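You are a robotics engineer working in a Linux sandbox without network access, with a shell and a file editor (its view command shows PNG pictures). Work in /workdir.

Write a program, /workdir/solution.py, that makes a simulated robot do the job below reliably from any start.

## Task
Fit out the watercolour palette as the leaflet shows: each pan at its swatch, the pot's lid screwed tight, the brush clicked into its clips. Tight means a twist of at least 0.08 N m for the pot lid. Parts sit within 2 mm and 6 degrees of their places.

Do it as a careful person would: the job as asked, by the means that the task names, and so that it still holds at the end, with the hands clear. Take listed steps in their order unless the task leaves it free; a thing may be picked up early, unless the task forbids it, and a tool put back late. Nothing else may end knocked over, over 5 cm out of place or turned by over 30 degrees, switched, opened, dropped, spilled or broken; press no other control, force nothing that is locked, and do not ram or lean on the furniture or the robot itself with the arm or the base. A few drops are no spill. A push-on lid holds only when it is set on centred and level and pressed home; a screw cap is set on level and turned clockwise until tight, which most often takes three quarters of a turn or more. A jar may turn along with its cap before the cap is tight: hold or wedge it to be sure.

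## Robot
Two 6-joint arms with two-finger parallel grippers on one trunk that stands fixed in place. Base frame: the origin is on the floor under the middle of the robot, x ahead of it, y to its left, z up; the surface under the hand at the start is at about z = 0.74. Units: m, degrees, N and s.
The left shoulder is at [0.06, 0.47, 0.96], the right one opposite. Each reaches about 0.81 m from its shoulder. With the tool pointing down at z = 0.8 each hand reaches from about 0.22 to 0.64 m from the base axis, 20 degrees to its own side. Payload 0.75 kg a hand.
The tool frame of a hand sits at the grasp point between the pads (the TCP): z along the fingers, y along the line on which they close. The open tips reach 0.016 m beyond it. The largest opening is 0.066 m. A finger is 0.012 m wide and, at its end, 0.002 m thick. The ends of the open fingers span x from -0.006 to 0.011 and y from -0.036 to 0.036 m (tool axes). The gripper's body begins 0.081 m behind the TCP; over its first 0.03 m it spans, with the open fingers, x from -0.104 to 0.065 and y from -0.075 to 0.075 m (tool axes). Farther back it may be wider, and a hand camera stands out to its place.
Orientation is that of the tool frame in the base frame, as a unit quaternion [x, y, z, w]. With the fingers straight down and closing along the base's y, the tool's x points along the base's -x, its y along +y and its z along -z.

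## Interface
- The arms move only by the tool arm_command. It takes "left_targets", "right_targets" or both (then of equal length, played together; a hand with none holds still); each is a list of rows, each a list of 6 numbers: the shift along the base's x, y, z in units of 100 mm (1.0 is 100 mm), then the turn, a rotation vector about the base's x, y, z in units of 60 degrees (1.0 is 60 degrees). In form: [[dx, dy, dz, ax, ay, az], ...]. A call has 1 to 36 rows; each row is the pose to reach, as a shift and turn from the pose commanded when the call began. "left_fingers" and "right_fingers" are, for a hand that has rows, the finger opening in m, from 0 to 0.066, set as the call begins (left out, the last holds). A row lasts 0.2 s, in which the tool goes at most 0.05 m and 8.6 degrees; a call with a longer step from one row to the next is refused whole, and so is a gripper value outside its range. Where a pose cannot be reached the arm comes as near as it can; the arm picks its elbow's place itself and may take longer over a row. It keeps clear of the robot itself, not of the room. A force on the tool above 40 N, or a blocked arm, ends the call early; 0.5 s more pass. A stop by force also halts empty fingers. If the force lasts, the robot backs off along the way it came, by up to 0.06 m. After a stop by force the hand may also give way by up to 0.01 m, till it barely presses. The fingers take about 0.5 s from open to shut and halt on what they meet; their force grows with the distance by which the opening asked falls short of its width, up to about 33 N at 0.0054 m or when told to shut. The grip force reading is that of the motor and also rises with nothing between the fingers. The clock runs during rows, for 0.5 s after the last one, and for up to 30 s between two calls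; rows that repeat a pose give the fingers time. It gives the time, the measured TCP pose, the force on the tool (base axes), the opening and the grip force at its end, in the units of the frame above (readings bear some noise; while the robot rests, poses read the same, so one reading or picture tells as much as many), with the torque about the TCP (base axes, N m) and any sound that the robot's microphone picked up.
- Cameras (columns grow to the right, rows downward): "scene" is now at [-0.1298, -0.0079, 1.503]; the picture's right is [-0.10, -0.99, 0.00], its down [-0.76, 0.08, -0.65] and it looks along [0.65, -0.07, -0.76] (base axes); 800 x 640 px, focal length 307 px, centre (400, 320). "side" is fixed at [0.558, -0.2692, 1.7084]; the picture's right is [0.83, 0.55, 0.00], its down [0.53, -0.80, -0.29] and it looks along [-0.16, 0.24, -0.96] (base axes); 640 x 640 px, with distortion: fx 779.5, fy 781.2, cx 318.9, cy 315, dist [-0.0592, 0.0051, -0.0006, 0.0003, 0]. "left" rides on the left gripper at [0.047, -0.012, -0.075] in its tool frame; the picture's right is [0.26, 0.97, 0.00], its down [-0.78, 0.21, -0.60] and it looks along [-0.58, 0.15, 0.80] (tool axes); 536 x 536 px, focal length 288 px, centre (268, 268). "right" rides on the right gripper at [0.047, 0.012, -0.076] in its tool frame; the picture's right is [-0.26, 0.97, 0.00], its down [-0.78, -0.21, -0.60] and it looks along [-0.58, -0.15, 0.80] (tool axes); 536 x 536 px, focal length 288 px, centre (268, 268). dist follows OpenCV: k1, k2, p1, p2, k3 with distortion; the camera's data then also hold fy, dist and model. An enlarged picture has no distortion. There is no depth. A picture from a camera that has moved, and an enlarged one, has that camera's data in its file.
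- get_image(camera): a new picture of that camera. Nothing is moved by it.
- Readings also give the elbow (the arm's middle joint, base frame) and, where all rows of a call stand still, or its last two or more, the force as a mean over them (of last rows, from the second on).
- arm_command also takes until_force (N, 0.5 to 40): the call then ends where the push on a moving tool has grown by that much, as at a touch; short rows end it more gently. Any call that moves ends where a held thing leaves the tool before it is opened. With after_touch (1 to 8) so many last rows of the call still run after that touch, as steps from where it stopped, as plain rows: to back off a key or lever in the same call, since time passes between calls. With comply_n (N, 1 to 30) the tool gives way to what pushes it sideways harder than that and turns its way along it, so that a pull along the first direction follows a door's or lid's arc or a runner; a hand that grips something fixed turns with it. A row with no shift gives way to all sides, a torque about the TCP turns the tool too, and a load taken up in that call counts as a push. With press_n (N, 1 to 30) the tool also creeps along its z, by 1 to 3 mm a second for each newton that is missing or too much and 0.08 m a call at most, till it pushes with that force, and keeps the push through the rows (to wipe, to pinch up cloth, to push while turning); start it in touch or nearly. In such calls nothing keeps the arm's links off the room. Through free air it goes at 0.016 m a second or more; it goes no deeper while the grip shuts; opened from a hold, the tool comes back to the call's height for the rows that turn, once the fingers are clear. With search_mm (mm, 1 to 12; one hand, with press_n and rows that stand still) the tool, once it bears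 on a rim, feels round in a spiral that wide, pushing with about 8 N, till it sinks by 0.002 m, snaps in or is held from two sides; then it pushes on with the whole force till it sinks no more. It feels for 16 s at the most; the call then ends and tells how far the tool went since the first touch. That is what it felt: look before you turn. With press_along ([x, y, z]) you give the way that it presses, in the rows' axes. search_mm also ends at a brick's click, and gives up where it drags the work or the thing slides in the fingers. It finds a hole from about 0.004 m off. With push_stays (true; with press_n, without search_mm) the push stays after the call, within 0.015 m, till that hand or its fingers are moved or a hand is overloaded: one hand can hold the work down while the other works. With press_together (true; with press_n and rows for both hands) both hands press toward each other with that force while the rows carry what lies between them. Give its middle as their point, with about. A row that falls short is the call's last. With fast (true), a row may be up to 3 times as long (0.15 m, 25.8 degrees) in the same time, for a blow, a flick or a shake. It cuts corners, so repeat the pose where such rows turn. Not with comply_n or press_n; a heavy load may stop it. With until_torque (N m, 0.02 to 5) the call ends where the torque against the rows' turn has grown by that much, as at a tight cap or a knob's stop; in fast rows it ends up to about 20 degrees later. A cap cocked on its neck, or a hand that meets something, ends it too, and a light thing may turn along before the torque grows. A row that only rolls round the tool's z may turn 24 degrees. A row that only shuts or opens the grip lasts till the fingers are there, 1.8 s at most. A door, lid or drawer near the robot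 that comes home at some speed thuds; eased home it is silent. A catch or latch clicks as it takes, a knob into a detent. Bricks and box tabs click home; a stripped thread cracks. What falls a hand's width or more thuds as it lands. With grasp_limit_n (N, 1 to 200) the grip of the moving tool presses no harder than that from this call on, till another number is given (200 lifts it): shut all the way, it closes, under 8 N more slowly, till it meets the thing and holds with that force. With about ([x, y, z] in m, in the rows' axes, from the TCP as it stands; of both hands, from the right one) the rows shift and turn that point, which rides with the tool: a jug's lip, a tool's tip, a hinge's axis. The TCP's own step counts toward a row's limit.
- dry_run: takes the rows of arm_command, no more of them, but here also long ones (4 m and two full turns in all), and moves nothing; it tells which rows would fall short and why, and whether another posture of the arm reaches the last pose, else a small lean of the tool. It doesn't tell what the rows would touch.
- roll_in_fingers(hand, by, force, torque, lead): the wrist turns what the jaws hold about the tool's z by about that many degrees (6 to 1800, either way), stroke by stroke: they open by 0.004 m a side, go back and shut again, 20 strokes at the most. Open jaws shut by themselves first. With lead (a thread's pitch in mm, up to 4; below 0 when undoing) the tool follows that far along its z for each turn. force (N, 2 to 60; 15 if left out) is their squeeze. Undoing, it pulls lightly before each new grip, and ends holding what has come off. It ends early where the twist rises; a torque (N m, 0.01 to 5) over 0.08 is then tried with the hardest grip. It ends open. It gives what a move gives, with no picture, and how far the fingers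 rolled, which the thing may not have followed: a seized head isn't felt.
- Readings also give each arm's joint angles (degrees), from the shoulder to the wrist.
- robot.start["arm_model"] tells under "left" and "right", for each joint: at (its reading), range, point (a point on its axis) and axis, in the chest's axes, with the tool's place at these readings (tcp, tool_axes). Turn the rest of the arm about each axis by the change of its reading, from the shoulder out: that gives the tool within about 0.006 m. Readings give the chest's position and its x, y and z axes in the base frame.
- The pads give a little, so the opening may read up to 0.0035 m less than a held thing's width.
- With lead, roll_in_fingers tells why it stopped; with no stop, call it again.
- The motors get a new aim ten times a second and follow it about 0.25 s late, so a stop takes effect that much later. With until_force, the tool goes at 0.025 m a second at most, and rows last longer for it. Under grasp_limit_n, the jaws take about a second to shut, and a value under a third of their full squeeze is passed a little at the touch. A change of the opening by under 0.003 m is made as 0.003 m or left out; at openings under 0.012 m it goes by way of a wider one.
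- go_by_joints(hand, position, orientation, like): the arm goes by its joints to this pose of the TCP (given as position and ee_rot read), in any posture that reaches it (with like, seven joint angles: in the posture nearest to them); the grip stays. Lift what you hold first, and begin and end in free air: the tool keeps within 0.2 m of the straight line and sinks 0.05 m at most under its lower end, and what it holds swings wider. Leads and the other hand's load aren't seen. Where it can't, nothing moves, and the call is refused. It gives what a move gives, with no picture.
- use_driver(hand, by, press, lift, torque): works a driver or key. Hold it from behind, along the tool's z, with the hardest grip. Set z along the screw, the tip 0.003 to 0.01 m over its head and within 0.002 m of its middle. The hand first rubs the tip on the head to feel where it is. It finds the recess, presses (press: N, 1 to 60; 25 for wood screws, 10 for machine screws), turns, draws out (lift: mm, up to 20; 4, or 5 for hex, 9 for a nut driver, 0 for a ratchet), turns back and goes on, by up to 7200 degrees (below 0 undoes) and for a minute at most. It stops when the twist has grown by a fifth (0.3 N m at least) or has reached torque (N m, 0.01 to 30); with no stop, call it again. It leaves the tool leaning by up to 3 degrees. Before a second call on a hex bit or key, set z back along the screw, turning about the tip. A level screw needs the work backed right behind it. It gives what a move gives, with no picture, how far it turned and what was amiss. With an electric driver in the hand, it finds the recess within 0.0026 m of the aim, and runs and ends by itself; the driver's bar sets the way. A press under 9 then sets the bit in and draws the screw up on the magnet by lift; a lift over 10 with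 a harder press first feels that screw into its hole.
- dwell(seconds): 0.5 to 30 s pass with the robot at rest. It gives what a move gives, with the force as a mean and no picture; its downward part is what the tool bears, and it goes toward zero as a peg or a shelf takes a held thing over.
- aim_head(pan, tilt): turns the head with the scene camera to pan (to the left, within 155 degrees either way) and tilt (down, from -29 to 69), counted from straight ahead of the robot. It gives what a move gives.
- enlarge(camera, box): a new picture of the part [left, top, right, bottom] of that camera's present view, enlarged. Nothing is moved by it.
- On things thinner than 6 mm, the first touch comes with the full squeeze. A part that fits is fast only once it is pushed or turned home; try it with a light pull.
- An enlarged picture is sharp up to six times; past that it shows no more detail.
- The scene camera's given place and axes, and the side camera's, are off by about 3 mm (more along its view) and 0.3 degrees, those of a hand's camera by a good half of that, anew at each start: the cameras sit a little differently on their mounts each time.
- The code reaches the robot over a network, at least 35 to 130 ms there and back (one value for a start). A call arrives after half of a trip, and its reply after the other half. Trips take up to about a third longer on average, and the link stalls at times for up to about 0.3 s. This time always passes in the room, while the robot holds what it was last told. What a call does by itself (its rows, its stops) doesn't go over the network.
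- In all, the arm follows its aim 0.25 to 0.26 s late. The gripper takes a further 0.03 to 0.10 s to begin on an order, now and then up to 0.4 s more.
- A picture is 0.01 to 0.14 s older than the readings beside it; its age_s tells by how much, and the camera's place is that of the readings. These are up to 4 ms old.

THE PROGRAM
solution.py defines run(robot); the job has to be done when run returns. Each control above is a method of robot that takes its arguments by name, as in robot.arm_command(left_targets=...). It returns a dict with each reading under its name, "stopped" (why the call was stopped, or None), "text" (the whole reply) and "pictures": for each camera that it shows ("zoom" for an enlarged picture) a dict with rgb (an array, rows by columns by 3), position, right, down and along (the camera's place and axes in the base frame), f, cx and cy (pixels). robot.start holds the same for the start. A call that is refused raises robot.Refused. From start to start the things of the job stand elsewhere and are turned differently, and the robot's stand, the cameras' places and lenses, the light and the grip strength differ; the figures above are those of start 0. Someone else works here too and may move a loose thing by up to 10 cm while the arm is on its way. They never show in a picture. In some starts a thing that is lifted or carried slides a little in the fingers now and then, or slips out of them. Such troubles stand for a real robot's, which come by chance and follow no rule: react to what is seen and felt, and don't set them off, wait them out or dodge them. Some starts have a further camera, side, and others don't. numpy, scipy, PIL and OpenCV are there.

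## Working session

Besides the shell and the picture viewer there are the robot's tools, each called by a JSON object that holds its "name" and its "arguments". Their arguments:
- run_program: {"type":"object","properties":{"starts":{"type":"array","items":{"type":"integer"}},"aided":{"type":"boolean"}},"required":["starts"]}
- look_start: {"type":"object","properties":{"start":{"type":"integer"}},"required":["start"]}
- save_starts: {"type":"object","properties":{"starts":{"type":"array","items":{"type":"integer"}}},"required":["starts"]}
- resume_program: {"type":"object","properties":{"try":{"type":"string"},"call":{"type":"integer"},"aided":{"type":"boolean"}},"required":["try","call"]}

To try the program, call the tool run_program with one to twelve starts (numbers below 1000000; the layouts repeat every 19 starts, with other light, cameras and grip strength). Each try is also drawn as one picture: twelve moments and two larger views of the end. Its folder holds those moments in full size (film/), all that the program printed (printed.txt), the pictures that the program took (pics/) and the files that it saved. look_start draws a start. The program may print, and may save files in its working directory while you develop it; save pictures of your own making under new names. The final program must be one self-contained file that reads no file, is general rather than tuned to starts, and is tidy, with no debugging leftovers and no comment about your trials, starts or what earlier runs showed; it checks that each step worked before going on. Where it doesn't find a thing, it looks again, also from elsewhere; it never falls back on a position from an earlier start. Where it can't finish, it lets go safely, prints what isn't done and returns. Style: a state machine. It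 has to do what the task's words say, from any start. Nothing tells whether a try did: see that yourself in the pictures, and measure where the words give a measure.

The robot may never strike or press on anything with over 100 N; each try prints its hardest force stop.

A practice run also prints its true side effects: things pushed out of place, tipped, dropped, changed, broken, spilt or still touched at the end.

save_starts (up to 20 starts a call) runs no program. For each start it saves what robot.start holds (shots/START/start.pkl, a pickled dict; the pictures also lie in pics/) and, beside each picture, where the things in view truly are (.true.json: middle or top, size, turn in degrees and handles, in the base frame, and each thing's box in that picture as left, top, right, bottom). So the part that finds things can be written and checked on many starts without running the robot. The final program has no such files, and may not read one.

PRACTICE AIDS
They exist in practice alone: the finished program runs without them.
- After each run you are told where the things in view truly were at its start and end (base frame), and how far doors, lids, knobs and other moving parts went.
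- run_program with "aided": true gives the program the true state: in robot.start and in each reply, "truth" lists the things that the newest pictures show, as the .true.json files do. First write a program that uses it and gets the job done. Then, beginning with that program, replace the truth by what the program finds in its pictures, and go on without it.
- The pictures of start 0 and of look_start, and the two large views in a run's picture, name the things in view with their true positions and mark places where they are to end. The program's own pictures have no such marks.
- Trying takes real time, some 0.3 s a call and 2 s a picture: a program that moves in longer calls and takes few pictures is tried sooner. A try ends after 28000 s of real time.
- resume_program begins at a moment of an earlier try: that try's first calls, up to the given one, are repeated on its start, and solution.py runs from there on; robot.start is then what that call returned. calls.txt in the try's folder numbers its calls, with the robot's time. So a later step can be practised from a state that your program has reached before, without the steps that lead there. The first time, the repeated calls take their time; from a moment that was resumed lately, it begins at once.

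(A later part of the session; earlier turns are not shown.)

```bash
cd /workdir && cat src/20_vision.py
```

```text
# ---------------------------------------------------------------- pictures

class Shot:
    """A picture, the pose of its camera, and a mask of what the robot or a part hides in it."""

    def __init__(self, picture, pose=None):
        self.rgb = picture["rgb"].astype(np.float32)
        self.focal = picture["f"]
        self.centre = np.array([picture["cx"], picture["cy"]])
        axes = np.stack([picture["right"], picture["down"], picture["along"]], 1)
        given = frame(Rotation.from_matrix(axes).as_matrix(), picture["position"])
        self.pose = given if pose is None else pose
        self.hidden = np.zeros(self.rgb.shape[:2], np.uint8)
        self.hidden[:3] = self.hidden[-3:] = self.hidden[:, :3] = self.hidden[:, -3:] = 1

    def taken_from(self, pose):
        other = copy.copy(self)
        other.pose = pose
        return other

    def without(self, points):
        other = copy.copy(self)
        other.hidden = self.hidden.copy()
        other.hide(points)
        return other

    def project(self, points):
        local = (points - self.pose[:3, 3]) @ self.pose[:3, :3]
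        return local[..., :2] / np.maximum(local[..., 2:], 1e-4) * self.focal + self.centre

    def hide(self, points, margin=2):
        hull = cv2.convexHull(np.clip(self.project(points), -9000, 9000).astype(np.int32))
        cv2.fillConvexPoly(self.hidden, hull, 1)
        cv2.polylines(self.hidden, [hull], True, 1, 2 * margin + 1)

    def shows(self, pixels):
        height, width = self.hidden.shape
        columns = np.clip(pixels[..., 0], 0, width - 1).astype(int)
        rows = np.clip(pixels[..., 1], 0, height - 1).astype(int)
        return self.hidden[rows, columns] == 0

    def sample(self, pixels):
        pixels = np.clip(pixels - 0.5, -9, 9000).astype(np.float32)
        return cv2.remap(self.rgb, pixels[..., 0], pixels[..., 1], cv2.INTER_LINEAR,
                         borderMode=cv2.BORDER_REPLICATE)

    def colour(self, pose, points):
        """Median colour at these points of a thing, or None where too few of them show."""
        pixels = self.project(apply(pose, points))
        pixels = pixels[self.shows(pixels)]
        return np.median(self.sample(pixels[None])[0], 0) if len(pixels) > 0.2 * len(points) else None

    def from_above(self, pose, half, step):
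        """The picture laid onto the xy plane of a pose: colours (rows are y) and where they show."""
        x, y = np.meshgrid(*[np.arange(-round(h / step), round(h / step) + 1) * step for h in half])
        pixels = self.project(apply(pose, np.stack([x, y, 0 * x], -1)))
        return self.sample(pixels), self.shows(pixels)

    def edges_near(self, pixels, normals, signs, reach, tone):
        """Offsets along the normals to the strongest edge of the right sign, and which were found."""
        steps = np.arange(-reach - 2, reach + 2.01, 0.5)
        line = pixels[:, None] + normals[:, None] * steps[:, None]
        along = normals[:, None, ::-1] * [1, -1]
        profile = tone(sum(self.sample(line + along * k) for k in (-1, 0, 1)) / 3)
        slope = 2 * gaussian_filter1d(profile, 1.5, axis=1, order=1)
        strength = norm(slope, axis=2) * (slope.sum(2) * signs[:, None] >= 0)
        score = np.sqrt(strength) * np.exp(-0.5 * (steps / reach) ** 2) * self.shows(line)
        score[:, 1:-1] *= (strength[:, 1:-1] >= strength[:, 2:]) & (strength[:, 1:-1] >= strength[:, :-2])
        score[:, :4] = score[:, -4:] = 0
        best, index = score.argmax(1).clip(1, len(steps) - 2), np.arange(len(pixels))
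        before, peak, after = (strength[index, best + k] for k in (-1, 0, 1))
        fraction = np.clip(0.5 * (before - after) / np.minimum(before - 2 * peak + after, -1e-6), -1, 1)
        return steps[best] + 0.5 * fraction, (score[index, best] > 0) & (peak > 7)


class Fit:
    """The pose of a shape that best explains its edges in a picture, starting from a guess.

    info is what the picture alone tells about the pose; support is the share of the edge points in
    view that lie on an edge, and seen the share of all its edge points that are in view.
    """

    def __init__(self, shot, shape, guess, covariance, reaches=(6, 4, 2.5, 1.5), start=None):
        self.pose = guess if start is None else start
        self.info, self.support, self.seen = np.zeros((6, 6)), 0.0, 0.0
        prior, bloom = np.diag(np.r_[np.zeros(6), 1 / 0.3 ** 2]), 0.2
        prior[:6, :6] = inv(covariance)
        points, tangents, signs = shape.edges(apply(inv(self.pose), shot.pose[:3, 3]), reaches[0] > 8)
        for reach in reaches:
            pixels = shot.project(apply(self.pose, points))
            along = shot.project(apply(self.pose, points + tangents * 1e-4)) - pixels
            normals = along[:, ::-1] * [1, -1] / (norm(along, axis=1)[:, None] + 1e-12)
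            visible = shot.shows(pixels)
            self.seen = visible.mean()
            offsets, found = shot.edges_near(pixels, normals, signs, reach, shape.tone)
            found &= visible
            if found.sum() < 8:
                self.support = 0.0
                return
            local, normal, sign = points[found], normals[found], signs[found]
            target = pixels[found] + normal * offsets[found, None]
            moved = [shot.project(apply(self.pose @ twist(step), local)) for step in np.eye(6) * 1e-5]
            jacobian = np.stack([((m - pixels[found]) * normal).sum(1) / 1e-5 for m in moved] + [-sign], 1)
            noise = (0.2 * reach) ** 2 * max(1.0, found.sum() / 25)
            for _ in range(4):
                error = ((target - shot.project(apply(self.pose, local))) * normal).sum(1) + bloom * sign
                weighted = jacobian.T / (noise * (1 + (error / (0.25 * reach)) ** 2))
                off = np.r_[untwist(inv(guess) @ self.pose), bloom - 0.2]
                step = np.linalg.solve(weighted @ jacobian + prior, weighted @ error - prior @ off)
                self.pose, bloom = self.pose @ twist(step[:6]), bloom + step[6]
        info = weighted @ jacobian
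        self.info = info[:6, :6] - np.outer(info[:6, 6], info[6, :6]) / (info[6, 6] + prior[6, 6])
        self.support = (abs(error) < 0.8).sum() / visible.sum()

    @property
    def score(self):
        return self.support * np.sqrt(self.seen)


def best_fit(shot, shape, guess, covariance, starts, reaches=(8, 5, 3, 2, 1.5)):
    """The best of the fits from several starting poses; a near perfect one ends the search."""
    fits = []
    for start in starts:
        fits.append(Fit(shot, shape, guess, covariance, reaches, start))
        if fits[-1].support > 0.93:
            return fits[-1]
    return max(fits, key=lambda fit: fit.score)


def leaning(shot, shape, fit):
    """This fit, or a much better one that is free to lean, as a part does that lies on an edge."""
    if fit.support > 0.92 or shape is PALETTE:
        return fit
    doubt = spread(6, 6, 12, 6 if shape.symmetry else 0.1)
    free = Fit(shot, shape, fit.pose, doubt, (8, 5, 3, 2, 1.5, 1.5))
    return free if free.support > max(0.85, fit.support + 0.1) else fit


def matches(shot, shape, centre, half, count):
    """Level poses in a box round a point at which the shape's top face matches edges in the picture."""
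    step = 2 * MM if shape is PALETTE else MM
    image, shown = shot.from_above(shift(*centre), half, step)
    image = cv2.GaussianBlur(image, (0, 0), 0.7)
    dx, dy = (cv2.Sobel(image, -1, *order, scale=1 / 8) for order in ((1, 0), (0, 1)))
    weight = cv2.erode(shown.astype(np.uint8), np.ones((5, 5))) / ((dx ** 2 + dy ** 2).sum(2) + 8.0 ** 2)
    fields = (dx ** 2 - dy ** 2).sum(2) * weight, (2 * dx * dy).sum(2) * weight
    points, tangents, _ = shape.top.arrays()
    radius = norm(points[:, :2], axis=1).max()
    size = int(radius / step) + 2
    yaws = np.arange(0, 2 * np.pi / shape.symmetry, 2 * step / radius) if shape.symmetry else np.zeros(1)
    best, best_yaw = np.full(shown.shape, -1.0), np.zeros(shown.shape)
    for yaw in yaws:
        cells = np.rint(apply(turn(Z, yaw), points)[:, :2] / step).astype(int) + size
        angles = 2 * (np.arctan2(tangents[:, 1], tangents[:, 0]) + yaw)
        score = 0
        for field, part in zip(fields, (np.cos(angles), np.sin(angles))):
            kernel = np.zeros((2 * size + 1,) * 2, np.float32)
            np.add.at(kernel, (cells[:, 1], cells[:, 0]), -part / len(points))
            score = score + cv2.filter2D(field, -1, kernel, borderType=cv2.BORDER_CONSTANT)
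        best_yaw[score > best] = yaw
        best = np.maximum(best, score)
    peaks = np.argwhere(best == maximum_filter(best, 11))
    peaks = peaks[np.argsort(-best[tuple(peaks.T)])[:count]]
    middle = np.array(shown.shape) // 2
    return [flat(*(centre + np.r_[(peak - middle)[::-1] * step, 0]), best_yaw[tuple(peak)]) for peak in peaks]


def brush_matches(shot, centre, half):
    """Level poses at which the brush would cover a long red streak, one of their ends meeting."""
    image, shown = shot.from_above(shift(*centre), half, MM)
    red, green, blue = cv2.GaussianBlur(image, (0, 0), 1).transpose(2, 0, 1)
    mask = (shown & (red - green > 0.22 * red + 5 + 2 * np.maximum(green - blue, 0))).astype(np.uint8)
    count, labels = cv2.connectedComponents(cv2.morphologyEx(mask, cv2.MORPH_CLOSE, np.ones((5, 5))))
    poses = []
    for label in 1 + np.flatnonzero(np.bincount(labels.ravel())[1:] > 150):
        cells = (np.argwhere(labels == label) - np.array(shown.shape) // 2)[:, ::-1] * MM + centre[:2]
        middle = cells.mean(0)
        length, width = np.linalg.svd(cells - middle, full_matrices=False)[2]
        if np.ptp(cells @ length) > 45 * MM and np.std(cells @ width) < 4 * MM:
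            for way in (length, -length):
                along = (cells - middle) @ way
                for x in (along.max() - 52 * MM, along.min() + 80 * MM):
                    poses.append(flat(*(middle + x * way), centre[2], np.arctan2(way[1], way[0])))
    return poses


def brush_looks_right(shot, pose, face):
    """The handle is red and ends at the butt; the brass ferrule tells which way round it lies."""
    ends = [shot.colour(pose, points) for points in (BRUSH.ferrule, BRUSH.past_butt)]
    ferrule, past_butt = (0.17 if end is None else (end[1] - end[2]) / (end[0] + 1) for end in ends)
    red = [colour is not None and BRUSH.tone(colour)[0] > 0.3 * colour[0] for colour in (face, *ends)]
    return red == [True, False, False] and ferrule > past_butt + 0.05


def looks_right(shot, shape, pose):
    """Whether a thing whose edges fit also has the shape's colours."""
    face = shot.colour(pose, shape.face)
    if face is None:
        return False
    if shape is BRUSH:
        return brush_looks_right(shot, pose, face)
    white = np.percentile(shot.rgb[::4, ::4].mean(2), 98)
    if shape is LID:
        return face.mean() < 0.7 * white and np.ptp(face) < 0.15 * white
    if shape in OVERTURNED:
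        return face.min() > 0.5 * white and np.ptp(face) < 0.22 * face.max()
    return shape is not DISH or face.min() > 0.5 * white


def paint_towards_x(shot, shape, pose):
    """The pose of an overturned pan, turned by whether the flank in view is painted or bare."""
    if apply(inv(pose), shot.pose[:3, 3])[0] < 0:
        pose = pose @ turn(Z, np.pi)
    flank, face = shot.colour(pose, shape.flank), shot.colour(pose, shape.face)
    bare = flank is None or flank.min() > max(0.3 * face.min(), 0.78 * flank.max())
    return pose @ turn(Z, np.pi * bare)


def search(shot, shape, centre, half, count):
    """Fits of the things of this shape that lie in a box round a point, the best first."""
    centre = np.asarray(centre)
    guesses = brush_matches(shot, centre, half) if shape is BRUSH else matches(shot, shape, centre, half, count)
    fits = [Fit(shot, shape, guess, spread(3, 1, 0.5, 4), (5, 3, 2, 1.5, 1.5)) for guess in guesses]
    kept = []
    for fit in sorted((leaning(shot, shape, fit) for fit in fits), key=lambda fit: -fit.score):
        alone = all(norm(fit.pose[:2, 3] - other.pose[:2, 3]) > 15 * MM for other in kept)
        if alone and all(np.greater((fit.support, fit.seen), shape.proof)) and looks_right(shot, shape, fit.pose):
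            kept.append(fit)
    return kept


def paint_misfit(colour, swatch):
    """How badly a paint matches a swatch, allowing for other light and some glare."""
    terms = np.vstack([np.c_[swatch, np.ones(3)], [30, 0.08], [0, 0.07]])
    wanted = np.r_[colour, 30, 0]
    return norm(terms @ np.linalg.lstsq(terms, wanted, rcond=None)[0] - wanted)
```

```bash
cd /workdir && cat src/30_arm.py
```

```text
# ---------------------------------------------------------------- the arms

DOWN = frame(np.diag([-1.0, 1, -1]))
WIDE_OPEN = 0.066
CAMERA_MOUNTS = {
    "left": frame(Rotation.from_quat([-0.249, -0.1915, 0.5789, 0.7525]).as_matrix(), (0.0473, -0.0126, -0.0755)),
    "right": frame(Rotation.from_quat([-0.1915, -0.249, 0.7525, 0.5789]).as_matrix(), (0.0473, 0.0126, -0.0755)),
}


class Trouble(Exception):
    """A step did not work."""


def about_y(angle):
    c, s = np.cos(angle), np.sin(angle)
    return np.array([[c, 0, s], [0, 1, 0], [-s, 0, c]])


def about_z(angle):
    c, s = np.cos(angle), np.sin(angle)
    return np.array([[c, -s, 0], [s, c, 0], [0, 0, 1]])


def wrapped(angle):
    return (angle + np.pi) % (2 * np.pi) - np.pi


class Link:
    """The robot, its newest readings and what it has heard."""

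    def __init__(self, robot):
        self.robot, self.now, self.sounds = robot, robot.start, ""

    def call(self, name, **arguments):
        reply = getattr(self.robot, name)(**arguments)
        if "left_position" in reply:
            self.now = reply
        self.sounds += f" {reply.get('heard') or ''}".rstrip()
        return reply

    def picture(self, camera, box=None):
        if box is None:
            return self.call("get_image", camera=camera)["pictures"][camera]
        return self.call("enlarge", camera=camera, box=[int(edge) for edge in box])["pictures"]["zoom"]


class Arm:
    """One arm with its hand camera. Poses are true ones: the readings, corrected by what it has seen.

    The joints sag and stick, so each is aimed past its goal by its sag and its play.
    """
    PLAY = np.array([0.11, 0.7, 0.32, 0.1, 0.2, 0.13]) * DEG
    STIFFNESS = np.array([70, 250, 370, 30, 80, 15])
    LOWEST = np.array([-120, -60, 19, -110, 15, -173]) * DEG
    HIGHEST = np.array([120, 69.5, 170, 110, 124, 173]) * DEG

    def __init__(self, link, hand):
        self.link, self.hand = link, hand
        start = link.robot.start
        model = start["arm_model"][hand]
        points = np.array(model["point"] + [model["tcp"]]) + start["chest position"]
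        self.shoulder = points[1]
        self.upper, self.fore, self.length = norm(np.diff(points[[1, 3, 5, 7]], axis=0), axis=1)
        self.crank = np.arccos((points[3, 2] - points[1, 2]) / self.upper) - model["at"][1] * DEG
        self.errors = np.zeros(9)
        self.doubt = np.diag(np.r_[np.array([1.3, 0.8, 0.9, 3.5, 3, 3.5]) * DEG, np.array([6, 4, 2]) * MM] ** 2)
        self.random = np.random.default_rng(0)
        self.mount, self.mount_known = CAMERA_MOUNTS[hand], False
        self.wish = self.joints
        self.aim = self.inverse(shift(*start[hand + "_position"]) @ shift(z=6 * MM) @ DOWN)
        self.bias, self.load = np.zeros(6), np.zeros(6)
        self.aim_known = True
        self.in_hand = None
        self.held = None
        self.find_mount(start["pictures"][hand])

    # kinematics

    def forward(self, q):
        base = about_z(q[0])
        forearm = base @ about_y(q[1] + q[2])
        tool = forearm @ about_z(q[3]) @ about_y(q[4]) @ about_z(q[5])
        elbow = self.shoulder + self.upper * (base @ about_y(q[1] + self.crank))[:, 2]
        return frame(tool, elbow + self.fore * forearm[:, 2] + self.length * tool[:, 2])

    def inverse(self, pose):
        wrist = pose[:3, 3] - self.length * pose[:3, 2] - self.shoulder
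        a, b, d = self.upper, self.fore, norm(wrist)
        azimuth, polar = np.arctan2(wrist[1], wrist[0]), np.arccos(wrist[2] / d)
        upper = polar - np.arccos(min(1, (a * a + d * d - b * b) / (2 * a * d)))
        fore = polar + np.arccos(min(1, (b * b + d * d - a * a) / (2 * b * d)))
        r = (about_z(azimuth) @ about_y(fore)).T @ pose[:3, :3]
        return np.array([azimuth, upper - self.crank, fore - upper + self.crank, np.arctan2(r[1, 2], r[0, 2]),
                         np.arccos(np.clip(r[2, 2], -1, 1)), np.arctan2(r[2, 1], -r[2, 0])])

    def true_pose(self, q, errors):
        return shift(*errors[6:]) @ self.forward(q + errors[:6])

    def solve(self, pose):
        """The joint readings at which the tool truly has this pose."""
        return wrapped(self.inverse(shift(*-self.errors[6:]) @ pose) - self.errors[:6])

    def nearest(self, pose):
        """Joint readings within the limits; a pose that is too far is drawn in at its own height."""
        for _ in range(100):
            q = self.solve(pose)
            if q[1] <= self.HIGHEST[1] and q[2] >= self.LOWEST[2]:
                break
            pose = shift(*0.002 * (self.shoulder - pose[:3, 3])[:2]) @ pose
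        return np.clip(q, self.LOWEST, self.HIGHEST)

    def strain(self, pose):
        """0 for an easy pose, growing towards the joints' limits; infinite with too little to spare."""
        q = self.solve(pose)
        spare = np.minimum(q - self.LOWEST, self.HIGHEST - q)
        return np.inf if spare.min() < 3 * DEG else (np.maximum(0, 1.5 - spare / (10 * DEG)) ** 2).sum()

    def sag(self, q):
        upper, fore = np.sin(q[1] + self.crank), np.sin(q[1] + q[2])
        tool = self.forward(q)[:2, 2] @ [np.cos(q[0]), np.sin(q[0])]
        return self.bias + np.array([0, -1.14 * upper - 0.32 * fore + 0.16 * tool, -0.26 * fore - 0.51 * tool,
                                     0, -0.28 * tool, 0]) * DEG

    def give(self, q, push):
        """How far the joints give way when the tool pushes downwards with this force."""
        drop = [self.forward(q)[2, 3] - self.forward(q + step)[2, 3] for step in np.eye(6) * 1e-5]
        return push * np.array(drop) / 1e-5 / self.STIFFNESS

    # readings

    @property
    def joints(self):
        now = self.link.now
        return self.inverse(frame(Rotation.from_quat(now[self.hand + "_ee_rot"]).as_matrix(),
                                  now[self.hand + "_position"]))

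    @property
    def pose(self):
        return self.true_pose(self.joints, self.errors)

    @property
    def gap(self):
        return self.link.now[self.hand + "_finger_gap"]

    @property
    def force(self):
        return self.link.now[self.hand + "_wrist_force"][2]

    @property
    def torque(self):
        return self.link.now[self.hand + "_ft_torque"][2]

    # seeing

    def find_mount(self, picture):
        """Where the camera sits, from the open fingertips in its picture."""
        shot = Shot(picture, CAMERA_MOUNTS[self.hand])
        starts = [shift(x, y) for x, y in itertools.product((0, -2.5 * MM, 2.5 * MM), repeat=2)]
        fit = best_fit(shot, Fingers, np.eye(4), spread(1.5, 1.5, 0.12, 0.12), starts)
        if fit.support > 0.8:
            self.mount, self.mount_known = inv(fit.pose) @ shot.pose, True

    def shoot(self):
        picture = self.link.picture(self.hand)
        if not self.mount_known and self.gap > WIDE_OPEN - MM:
            self.find_mount(picture)
        shot = Shot(picture, self.pose @ self.mount)
        for side in (-1, 1):
            shot.hide(apply(self.pose, Fingers.finger(side, self.gap)))
        return shot

    def likely_cameras(self, count):
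        """Poses that the camera may truly have, drawn from what is known of the joint offsets."""
        draws = self.random.multivariate_normal(self.errors, 1.5 * self.doubt, count)
        return [self.true_pose(self.joints, errors) @ self.mount for errors in (self.errors, *draws)]

    def learn(self, fit, known, covariance):
        """Refine the joint offsets by a thing just seen, whose pose is known so well; gives its pose anew."""
        q, relative = self.joints, inv(self.pose) @ fit.pose

        def misfit(errors):
            return untwist(inv(known) @ self.true_pose(q, errors) @ relative)

        noise = inv(fit.info + np.eye(6)) + covariance + spread(0.8, 0.8, 0.2, 0.15)
        slope = np.stack([(misfit(self.errors + step) - misfit(self.errors)) / 1e-5 for step in np.eye(9) * 1e-5], 1)
        gain = self.doubt @ slope.T @ inv(slope @ self.doubt @ slope.T + noise)
        self.errors = self.errors - gain @ misfit(self.errors)
        self.doubt = self.doubt - gain @ slope @ self.doubt
        self.doubt += np.diag(np.r_[np.full(6, 0.03 * DEG), np.full(3, 0.2 * MM)] ** 2)
        return self.pose @ relative

    # moving

    def sweep(self, start, end, step=0.03):
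        """Poses between two, the wrist going straight while the hand turns the way that its roll allows."""
        change = self.solve(end) - self.solve(start)
        yaw = np.arctan2(end[1, 1], end[0, 1]) - np.arctan2(start[1, 1], start[0, 1])
        yaw = change[0] - change[5] + wrapped(yaw - change[0] + change[5])
        rest = rotvec(about_z(-yaw) @ end[:3, :3] @ start[:3, :3].T)
        first, last = (pose[:3, 3] - self.length * pose[:3, 2] * [1, 1, 0] for pose in (start, end))
        count = int(max(norm(last - first), np.hypot(yaw, norm(rest)) * 0.26) / step) + 1
        poses = []
        for share in np.arange(1, count + 1) / count:
            tool = about_z(share * yaw) @ rot(share * rest) @ start[:3, :3]
            poses.append(frame(tool, first + share * (last - first) + self.length * tool[:, 2] * [1, 1, 0]))
        return poses

    def follow(self, poses, pressing=False, push=0.0):
        """Go through these poses. While pressing, go on from the last goal instead of from the reading."""
        wish = self.wish if pressing else self.joints
        slack = self.aim - wish - self.sag(wish) - self.load
        self.load = self.give(wish, push)
        aims = []
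        for goal in map(self.nearest, poses):
            band = self.PLAY + np.maximum(0, abs(slack) - self.PLAY) * np.exp(-abs(goal - wish) / (3 * DEG))
            slack = np.clip(slack + 12 * (goal - wish), np.where(slack < 0, -band, -self.PLAY),
                            np.where(slack > 0, band, self.PLAY))
            if push:
                slack = self.PLAY * [0, 1, 0, 0, 0, 0]
            aims.append(goal + self.sag(goal) + slack + self.load)
            wish = goal
        self.wish = wish
        aims.append(aims[-1])
        while aims:
            rows, reached = self.rows_towards(aims)
            self.command(rows)
            self.aim = reached
        if not pressing:
            self.bias += 0.25 * np.clip(wish - self.joints, -0.5 * DEG, 0.5 * DEG)

    def rows_towards(self, aims):
        """Takes as many aims off the list as fit into one call; gives their rows and the last of them."""
        origin, reached, rows = self.forward(self.aim), self.aim, [np.zeros(6)]
        while aims and len(rows) <= 36 and norm(rows[-1][3:]) < 2.5:
            pose = self.forward(aims[0])
            row = np.r_[(pose[:3, 3] - origin[:3, 3]) * 10, rotvec(pose @ inv(origin)) / (60 * DEG)]
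            if norm((row - rows[-1])[:3]) > 0.49 or norm((row - rows[-1])[3:]) > 0.141:
                aims.insert(0, (reached + aims[0]) / 2)
            else:
                rows.append(row)
                reached = aims.pop(0)
        return rows[1:], reached

    def command(self, rows, fingers=None, **options):
        options[self.hand + "_targets"] = np.asarray(rows, float).tolist()
        if fingers is not None:
            options[self.hand + "_fingers"] = float(np.clip(fingers, 0, WIDE_OPEN))
        reply = self.link.call("arm_command", **options)
        if reply["stopped"] or "out of reach" in reply["text"]:
            self.wish, self.load, self.aim_known = self.joints, np.zeros(6), False
            self.aim = self.wish + self.sag(self.wish)
            raise Trouble(f"the {self.hand} hand was stopped: {reply['stopped'] or 'out of reach'}")

    def renew_aim(self):
        """A stop leaves the commanded pose unknown; a move by the joints sets it outright."""
        pose = self.forward(self.aim)
        self.link.call("go_by_joints", hand=self.hand, position=pose[:3, 3].tolist(),
                       orientation=Rotation.from_matrix(pose[:3, :3]).as_quat().tolist())
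        self.aim_known = True

    def go(self, *goals, pressing=False, push=0.0):
        """Go through these poses on straight ways."""
        poses = [self.true_pose(self.wish, self.errors) if pressing else self.pose]
        for goal in goals:
            poses += self.sweep(poses[-1], goal)
        self.follow(poses[1:], pressing, push)

    def settle(self, goal, sideways, height, tries=5):
        """Go to a pose nearby, and correct until the tool is this close to it or bears on something."""
        for _ in range(tries):
            off, turned = self.pose[:3, 3] - goal[:3, 3], rotvec(self.pose @ inv(goal))
            close = norm(off[:2]) < sideways and abs(off[2]) < height and norm(turned) < 0.8 * DEG
            if close or off[2] > 0 and self.force > 14:
                return
            self.go(goal)

    def tipped(self, goal, corner, tilt, offset):
        """The tool's pose that has the held part tilted about a corner, and shifted, from where goal has it."""
        return goal @ self.in_hand @ frame(rot(tilt), corner + offset) @ shift(*-corner) @ inv(self.in_hand)

    def at_own_height(self, goal):
        return shift(z=self.pose[2, 3] - goal[2, 3]) @ goal

    def feel_down(self, goal):
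        """Sink towards a pose in small steps until the tool is there or bears on something."""
        bias = self.bias.copy()
        for _ in range(10 + int((self.pose - goal)[2, 3] / (2 * MM))):
            height = self.pose[2, 3]
            self.go(shift(z=-2 * MM) @ self.at_own_height(goal))
            lag = (self.aim - self.joints - self.sag(self.joints))[1]
            bears = height - self.pose[2, 3] < 0.6 * MM and (lag > 1.3 * DEG or self.force > 9)
            if bears or self.pose[2, 3] < goal[2, 3]:
                break
        self.bias, self.wish = bias, self.joints

    def ease_off(self):
        if self.load.any():
            self.go(self.pose)

    def set_fingers(self, opening, **options):
        self.command([np.zeros(6)], opening, **options)
```

```bash
cd /workdir && cat src/40_bench.py
```

```text
# ---------------------------------------------------------------- the bench

BASE_PLATE = prism(box(100, 600, 80), 740, 835)


class Part:
    """A part, with its seat in the palette's frame, and its pose while it lies loose and is known."""

    def __init__(self, name, shape, x, y, z, swatch=None):
        self.name, self.shape, self.swatch = name, shape, swatch
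        self.seat = shift(x * MM, y * MM, z * MM)
        self.pose = None
        self.tried = self.placed = False
        self.doubted = 0
        self.failed = []


class Bench:
    """What is known of the table: the palette, the parts, and the height of all that is in the way."""
    MIDDLE, HALF = np.array([0.44, -0.04]), np.array([0.30, 0.52])

    def __init__(self):
        self.pans = [Part(f"pan {k + 1}", PAN, x, -2, 7.7, k) for k, x in enumerate(PALETTE.columns)]
        self.dish, self.brush = Part("mixing dish", DISH, -50, -54, 10.2), Part("brush", BRUSH, 0, -96, 2.8)
        self.pot, self.lid = Part("pot", POT, 75, -58, 33.2), Part("lid", LID, 75, -58, 38)
        self.parts = [*self.pans, self.dish, self.pot, self.lid, self.brush]
        self.palette = self.swatches = None
        self.colour_leeway, self.misses = 5, []
        self.clutter = np.full(np.add(self.cells(self.MIDDLE + self.HALF), 1), TABLE, np.float32)
        self.heights = None

    @property
    def waiting(self):
        return [part for part in self.parts if not part.placed]

    def seat(self, part):
        return self.palette @ part.seat

    def where(self, part):
        return self.seat(part) if part.placed else part.pose

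    def off_seat(self, part, pose):
        """How far a pose is from the part's seat, sideways and upwards."""
        off = apply(inv(self.seat(part)), pose[:3, 3])
        return norm(off[:2]), off[2]

    def on_palette(self, pose):
        return (abs(apply(inv(self.palette), pose[:3, 3])[:2]) < [0.115, 0.105]).all()

    def on_table(self, pose):
        """Whether a pose is clear of the palette, the robot's base and the leaflet."""
        behind = self.clutter[self.cells(pose[:3, 3])] > TABLE + 0.03
        return pose[0, 3] > BASE_PLATE[:, 0].max() and not behind and not self.on_palette(pose)

    def astray(self, part):
        """Whether the part lies on the palette, away from its own seat."""
        return part.pose is not None and self.on_palette(part.pose) and self.off_seat(part, part.pose)[0] > 8 * MM

    def on_neck(self, lid_pose, highest=5.5 * MM):
        sideways, height = self.off_seat(self.lid, lid_pose)
        return self.pot.placed and sideways < 6 * MM and height < highest

    def hide_placed(self, shot, but=()):
        for part in self.parts:
            if part.placed and part not in but:
                shot.hide(apply(self.seat(part), part.shape.body))

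    def lower_than(self, pose):
        """The parts that, on their seats, cannot hide a top face at this pose."""
        return [part for part in self.parts if self.seat(part)[2, 3] < pose[2, 3] - MM]

    def misfits(self, shot, pose, points=PAN.face):
        """How much worse than its best match a paint matches each swatch."""
        colour = shot.colour(pose, points)
        if colour is None:
            return np.zeros(8)
        misfits = np.array([paint_misfit(colour, swatch) for swatch in self.swatches])
        return misfits - misfits.min()

    # finding things

    def lying(self, shot, shape, centre, half, count):
        """Fits of the things of this shape that lie on the table or on the palette, the best first."""
        fits = [fit for level in shape.levels for fit in search(shot, shape, (*centre, level), half, count)
                if self.on_table(fit.pose)]
        if (abs(self.palette[:2, 3] - centre) < np.add(half, 0.15)).all():
            level = shape.levels[-1] + PALETTE_TOP - TABLE
            fits += [fit for fit in search(shot, shape, (*self.palette[:2, 3], level), (0.15, 0.15), count + 4)
                     if self.on_palette(fit.pose) and fit.support > 0.8]
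        return sorted((fit for fit in fits if not self.is_mirage(shape, fit.pose)), key=lambda fit: -fit.score)

    def is_mirage(self, shape, pose):
        """Whether a look from close by has more than once missed such a thing at this pose."""
        return sum(kind is shape and norm((pose - missed)[:2, 3]) < 8 * MM for kind, missed in self.misses) > 1

    def forget_gone(self, shot):
        """Forget the loose parts whose places the picture shows without them."""
        for part in self.parts:
            if not part.placed and part.pose is not None:
                fit = Fit(shot, part.shape, part.pose, spread(3, 1, 0.5, 2), (5, 3, 2, 1.5))
                if fit.seen > 0.6 and fit.support < 0.65:
                    part.pose = None

    def review(self, shot):
        """Take back the placed parts that the picture does not show in their places. The lid stands for the pot."""
        past_pot = shot.without(np.vstack([apply(self.seat(part), part.shape.body) for part in (self.pot, self.lid)]))
        for part in (*self.pans, self.dish, self.lid):
            if part.placed and part.doubted < 2:
                part.placed = self.at_seat(shot if part is self.lid else past_pot, part) is not None
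                part.doubted += not part.placed

    def at_seat(self, shot, part):
        """The part's pose if the picture shows it at its seat, else None."""
        fit = Fit(shot, part.shape, self.seat(part), spread(2, 1, 0.5, 2), (5, 3, 2, 1.5))
        there = fit.support > 0.62 and self.off_seat(part, fit.pose)[0] < 4 * MM
        painted = part.shape is not PAN or self.misfits(shot, fit.pose)[part.swatch] < 8
        return fit.pose if there and painted and looks_right(shot, part.shape, fit.pose) else None

    def register(self, shot, centre, half):
        """Find the missing parts that a picture shows at their seats or in a box round a point."""
        unmasked = copy.deepcopy(shot)
        for part in self.waiting:
            if part.pose is None and part.tried:
                part.shape = PAN if part in self.pans else part.shape
                part.pose = self.at_seat(shot, part)
            if part.pose is not None:
                shot.hide(apply(part.pose, part.shape.body))
        self.match_pans(shot, centre, half)
        for part in self.waiting:
            if part.pose is None and part not in self.pans:
                self.find(shot, part, [part.shape], centre, half)
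            elif part.pose is None and part.tried:
                self.find(unmasked, part, OVERTURNED, centre, half)

    def match_pans(self, shot, centre, half):
        """Give each missing pan the one in the picture that has its swatch's colour."""
        pans = [pan for pan in self.pans if self.where(pan) is None]
        fits = self.lying(shot, PAN, centre, half, len(pans) + 6) if pans else []
        misfits = np.array([self.misfits(shot, fit.pose) for fit in fits]).reshape(-1, 8)
        misfits = misfits[:, [pan.swatch for pan in pans]]
        for row, column in zip(*linear_sum_assignment(np.minimum(misfits, 2 * self.colour_leeway))):
            if misfits[row, column] < self.colour_leeway:
                pans[column].pose = fits[row].pose

    def find(self, shot, part, shapes, centre, half):
        """Take for the part the best fit of any of these shapes that is not some other part."""
        others = [pose for pose in map(self.where, self.parts) if pose is not None]
        found = [(fit, shape) for shape in shapes for fit in self.lying(shot, shape, centre, half, shape.rivals)
                 if all(norm((fit.pose - other)[:3, 3]) > 5 * MM for other in others)]
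        if found:
            fit, part.shape = max(found, key=lambda pair: pair[0].score)
            part.pose = paint_towards_x(shot, part.shape, fit.pose) if part.shape in OVERTURNED else fit.pose
            shot.hide(apply(part.pose, part.shape.body))

    # keeping clear

    def map_clutter(self, shot):
        """Take what is neither bare table nor a known thing for low clutter, or far back for the leaflet."""
        shot.hide(apply(self.palette, PALETTE.body), 4)
        for part in self.parts:
            if self.where(part) is not None:
                shot.hide(apply(self.where(part), part.shape.body), 4)
        odd = []
        for level in (PALETTE_TOP, TABLE):
            image, shown = shot.from_above(shift(*self.MIDDLE, level), self.HALF, MM)
            red, green, blue = cv2.GaussianBlur(image, (0, 0), 1.2).transpose(2, 0, 1)
            blueness = (blue - red) / (blue + red + 1)
            odd.append(shown * (np.median(blueness[shown]) - blueness))
        paper = (odd[1] > 0.04) & (green > np.median(green[shown]))
        paper[:, :self.cells([0.57, 0])[1]] = False
        behind = np.cumsum(cv2.morphologyEx(paper.astype(np.uint8), cv2.MORPH_OPEN, np.ones((9, 5))), 1) > 0
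        leaflet = behind * 0.012 + np.cumsum(behind, 1) * MM / np.tan(20 * DEG)
        self.clutter = (TABLE + np.maximum(leaflet, 0.015 * (np.minimum(*odd) > 0.08))).astype(np.float32)

    def cells(self, points):
        cells = np.rint((np.asarray(points)[..., :2] - self.MIDDLE + self.HALF) / MM).astype(int)
        cells = np.clip(cells, 0, np.rint(2 * self.HALF / MM).astype(int))
        return cells[..., 1], cells[..., 0]

    def map_heights(self, but=None):
        """Heights of all but one part: as they are, with a narrow margin, and with a wide one."""
        bodies = [BASE_PLATE + 12 * MM * Z, apply(self.palette, PALETTE.shelf), apply(self.palette, PALETTE.insert)]
        bodies += [apply(self.where(part), part.shape.body) for part in self.parts
                   if part is not but and self.where(part) is not None]
        heights = self.clutter.copy()
        for body in sorted(bodies, key=lambda body: body[:, 2].max()):
            hull = cv2.convexHull(np.stack(self.cells(body)[::-1], 1).astype(np.int32))
            cv2.fillConvexPoly(heights, hull, float(body[:, 2].max()))
        self.heights = [heights, cv2.dilate(heights, np.ones((7, 7))), cv2.dilate(heights, np.ones((25, 25))) + 0.01]

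    def overlap(self, points, margin):
        """By how many millimetres these points dip into the heights."""
        return max(0.0, (self.heights[margin][self.cells(points)] - points[:, 2]).max() / MM)

    def crowding(self, tool, gap):
        """0 where the hand has room, growing as it comes close to things or into them."""
        tips, rest = (apply(tool, points) for points in Fingers.hull(gap))
        return (3 * max(0, self.overlap(tips, 0) - 3) + 0.4 * max(0, self.overlap(tips, 1) - 3)
                + 3 * self.overlap(rest, 0) + 0.15 * self.overlap(rest, 2))
```

```bash
cd /workdir && cat src/50_plan.py
```

```text
# ---------------------------------------------------------------- planning

HOVER = 0.035
TAKING_ROOM, LEAVING_ROOM = 0.009, 0.006


class Hold:
    """One way for an arm to hold a part. A positive lean brings the hand camera over the part.

    grip is the tool's pose in the part's frame.
    """

    def __init__(self, arm, shape, lean, crosswise):
        self.arm, self.shape, self.crosswise = arm, shape, crosswise
        tool = turn(Z, (shape.heading + 90 * crosswise) * DEG) @ DOWN @ turn(Y, lean * DEG)
        lowest = apply(tool, Fingers.finger(1, 0))[:, 2].min()
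        contact = apply(tool, [0 if shape is LID else Fingers.pad, 0, Fingers.tip - 3 * MM])
        self.grip = shift(shape.hold_x - contact[0], -contact[1], -shape.depth - lowest) @ tool
        self.width = shape.size[0 if crosswise else 1]
        self.name = (arm.hand, lean, crosswise)
        self.cost = (lean / (30 if lean > 0 else 20)) ** 2

    def cost_at(self, bench, pose, room=TAKING_ROOM):
        """The cost of using this hold on a part at that pose."""
        tool = pose @ self.grip
        strain = self.arm.strain(tool) + self.arm.strain(shift(z=HOVER) @ tool)
        return strain + bench.crowding(tool, self.width + room) if strain < np.inf else strain

    def best_at(self, bench, pose, room=TAKING_ROOM):
        """The least cost among the variants of a pose, and the variant that gives it."""
        variants = self.shape.variants
        costs = [self.cost_at(bench, pose @ variant, room) + tilt_of(variant) / (15 * DEG) for variant in variants]
        return min(costs), variants[np.argmin(costs)]


class Route:
    """Take the part, turned by one variant, and bring it to its seat, turned by another, or to a spot."""

    def __init__(self, cost, hold, taken, seated=None, spot=None):
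        self.cost, self.hold, self.taken, self.seated, self.spot = cost, hold, taken, seated, spot


class Planner:
    """The routes for one part. kept is the hold that an arm already has on it; holds that failed cost more."""

    def __init__(self, bench, arms, part, kept):
        self.bench, self.shape = bench, part.shape
        bench.map_heights(but=part)
        holds = [Hold(arm, part.shape, lean, crosswise) for arm in arms for lean in part.shape.leans
                 for crosswise in part.shape.crosswise]
        for hold in holds:
            hold.cost += 0.7 * part.failed.count(hold.name)
        if kept:
            self.takes = {kept: (0.0, None)}
        else:
            self.takes = {hold: hold.best_at(bench, resting(part.pose)) for hold in holds}
        self.seats = {hold: hold.best_at(bench, bench.seat(part), LEAVING_ROOM)
                      for hold in holds + [kept] if hold and not hold.crosswise}

    def direct(self):
        return [Route(hold.cost + cost + self.seats[hold][0], hold, taken, self.seats[hold][1])
                for hold, (cost, taken) in self.takes.items() if hold in self.seats]

    def relayed(self):
        """Routes by way of a spot on the table, for where no one hold suits both ends."""
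        firsts, seconds = (sorted(ends, key=lambda hold: hold.cost + ends[hold][0])[:3]
                           for ends in (self.takes, self.seats))
        yaws = np.arange(0, 360 / self.shape.symmetry, 30) * DEG if self.shape.symmetry else [0]
        routes = []
        for spot, yaw in itertools.product(self.free_spots({firsts[0].arm, seconds[0].arm}), yaws):
            pose = spot @ turn(Z, yaw)
            onward = min(hold.cost + hold.best_at(self.bench, pose)[0] + self.seats[hold][0] for hold in seconds)
            for hold in firsts:
                cost, variant = hold.best_at(self.bench, pose)
                cost += 4 + min(onward, 1000) + hold.cost + self.takes[hold][0]
                routes.append(Route(cost, hold, self.takes[hold][1], spot=pose @ variant))
        return routes

    def rolled(self, pose):
        """Routes that tip an overturned pan onto its next face, or else lay it where that is easy."""
        routes = []
        spots = {arm: self.free_spots([arm]) for arm in {hold.arm for hold in self.takes}}
        for hold, taken in itertools.product(self.takes, self.shape.variants):
            taking = hold.cost + hold.cost_at(self.bench, resting(pose) @ taken)
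            rolls = [] if taking == np.inf else [0] if hold.crosswise else [0, *self.shape.rolls]
            for spot, side, roll in itertools.product(spots[hold.arm], (1, -1), rolls):
                x, y, _ = side * (spot[:3, 3] - hold.arm.shoulder)
                end = turn(Z, np.arctan2(-x, y)) @ turn(Y, roll * DEG) @ taken
                end = shift(*spot[:2, 3], TABLE - apply(end, self.shape.body)[:, 2].min()) @ end
                routes.append(Route(taking + hold.cost_at(self.bench, end) + 12 * (roll == 0), hold, taken, spot=end))
        return routes

    def free_spots(self, arms):
        """Some free places on the table that these arms reach easily."""
        def awkwardness(spot):
            reach = max(abs(norm(spot[:2, 3] - arm.shoulder[:2]) - 0.4) for arm in arms)
            return reach + 2 * max(0, 0.29 - spot[0, 3])

        radius = norm(self.shape.size[:2]) / 2 / MM
        footprint = np.vstack([prism(ring(r), 11, 11) for r in np.linspace(1, radius, 4)])
        spots = [shift(x, y, self.shape.levels[-1]) for x in np.arange(0.25, 0.56, 0.02)
                 for y in np.arange(-0.32, 0.33, 0.02) if not self.bench.overlap(footprint + [x, y, TABLE], 2)]
        return sorted(spots, key=awkwardness)[:12]


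def views(bench, arm, point, back):
    """Poses from which the arm's camera sees a point on the table, the easiest first.

    The farther back from the point the hand stands, the nearer to the fingers the point shows.
    """
    costs = []
    for heading, lean in itertools.product(range(0, 360, 30), (0, 15, -15, -30)):
        tool = flat(*point, heading * DEG) @ DOWN @ turn(Y, lean * DEG) @ shift(back, 0, -0.17)
        cost = arm.strain(tool) + (lean / 30) ** 2 + 30 * max(0, 0.2 - (tool @ arm.mount)[0, 3])
        if cost < np.inf:
            costs.append((cost + bench.crowding(tool, WIDE_OPEN), len(costs), tool))
    return [tool for _, _, tool in sorted(costs)]
```

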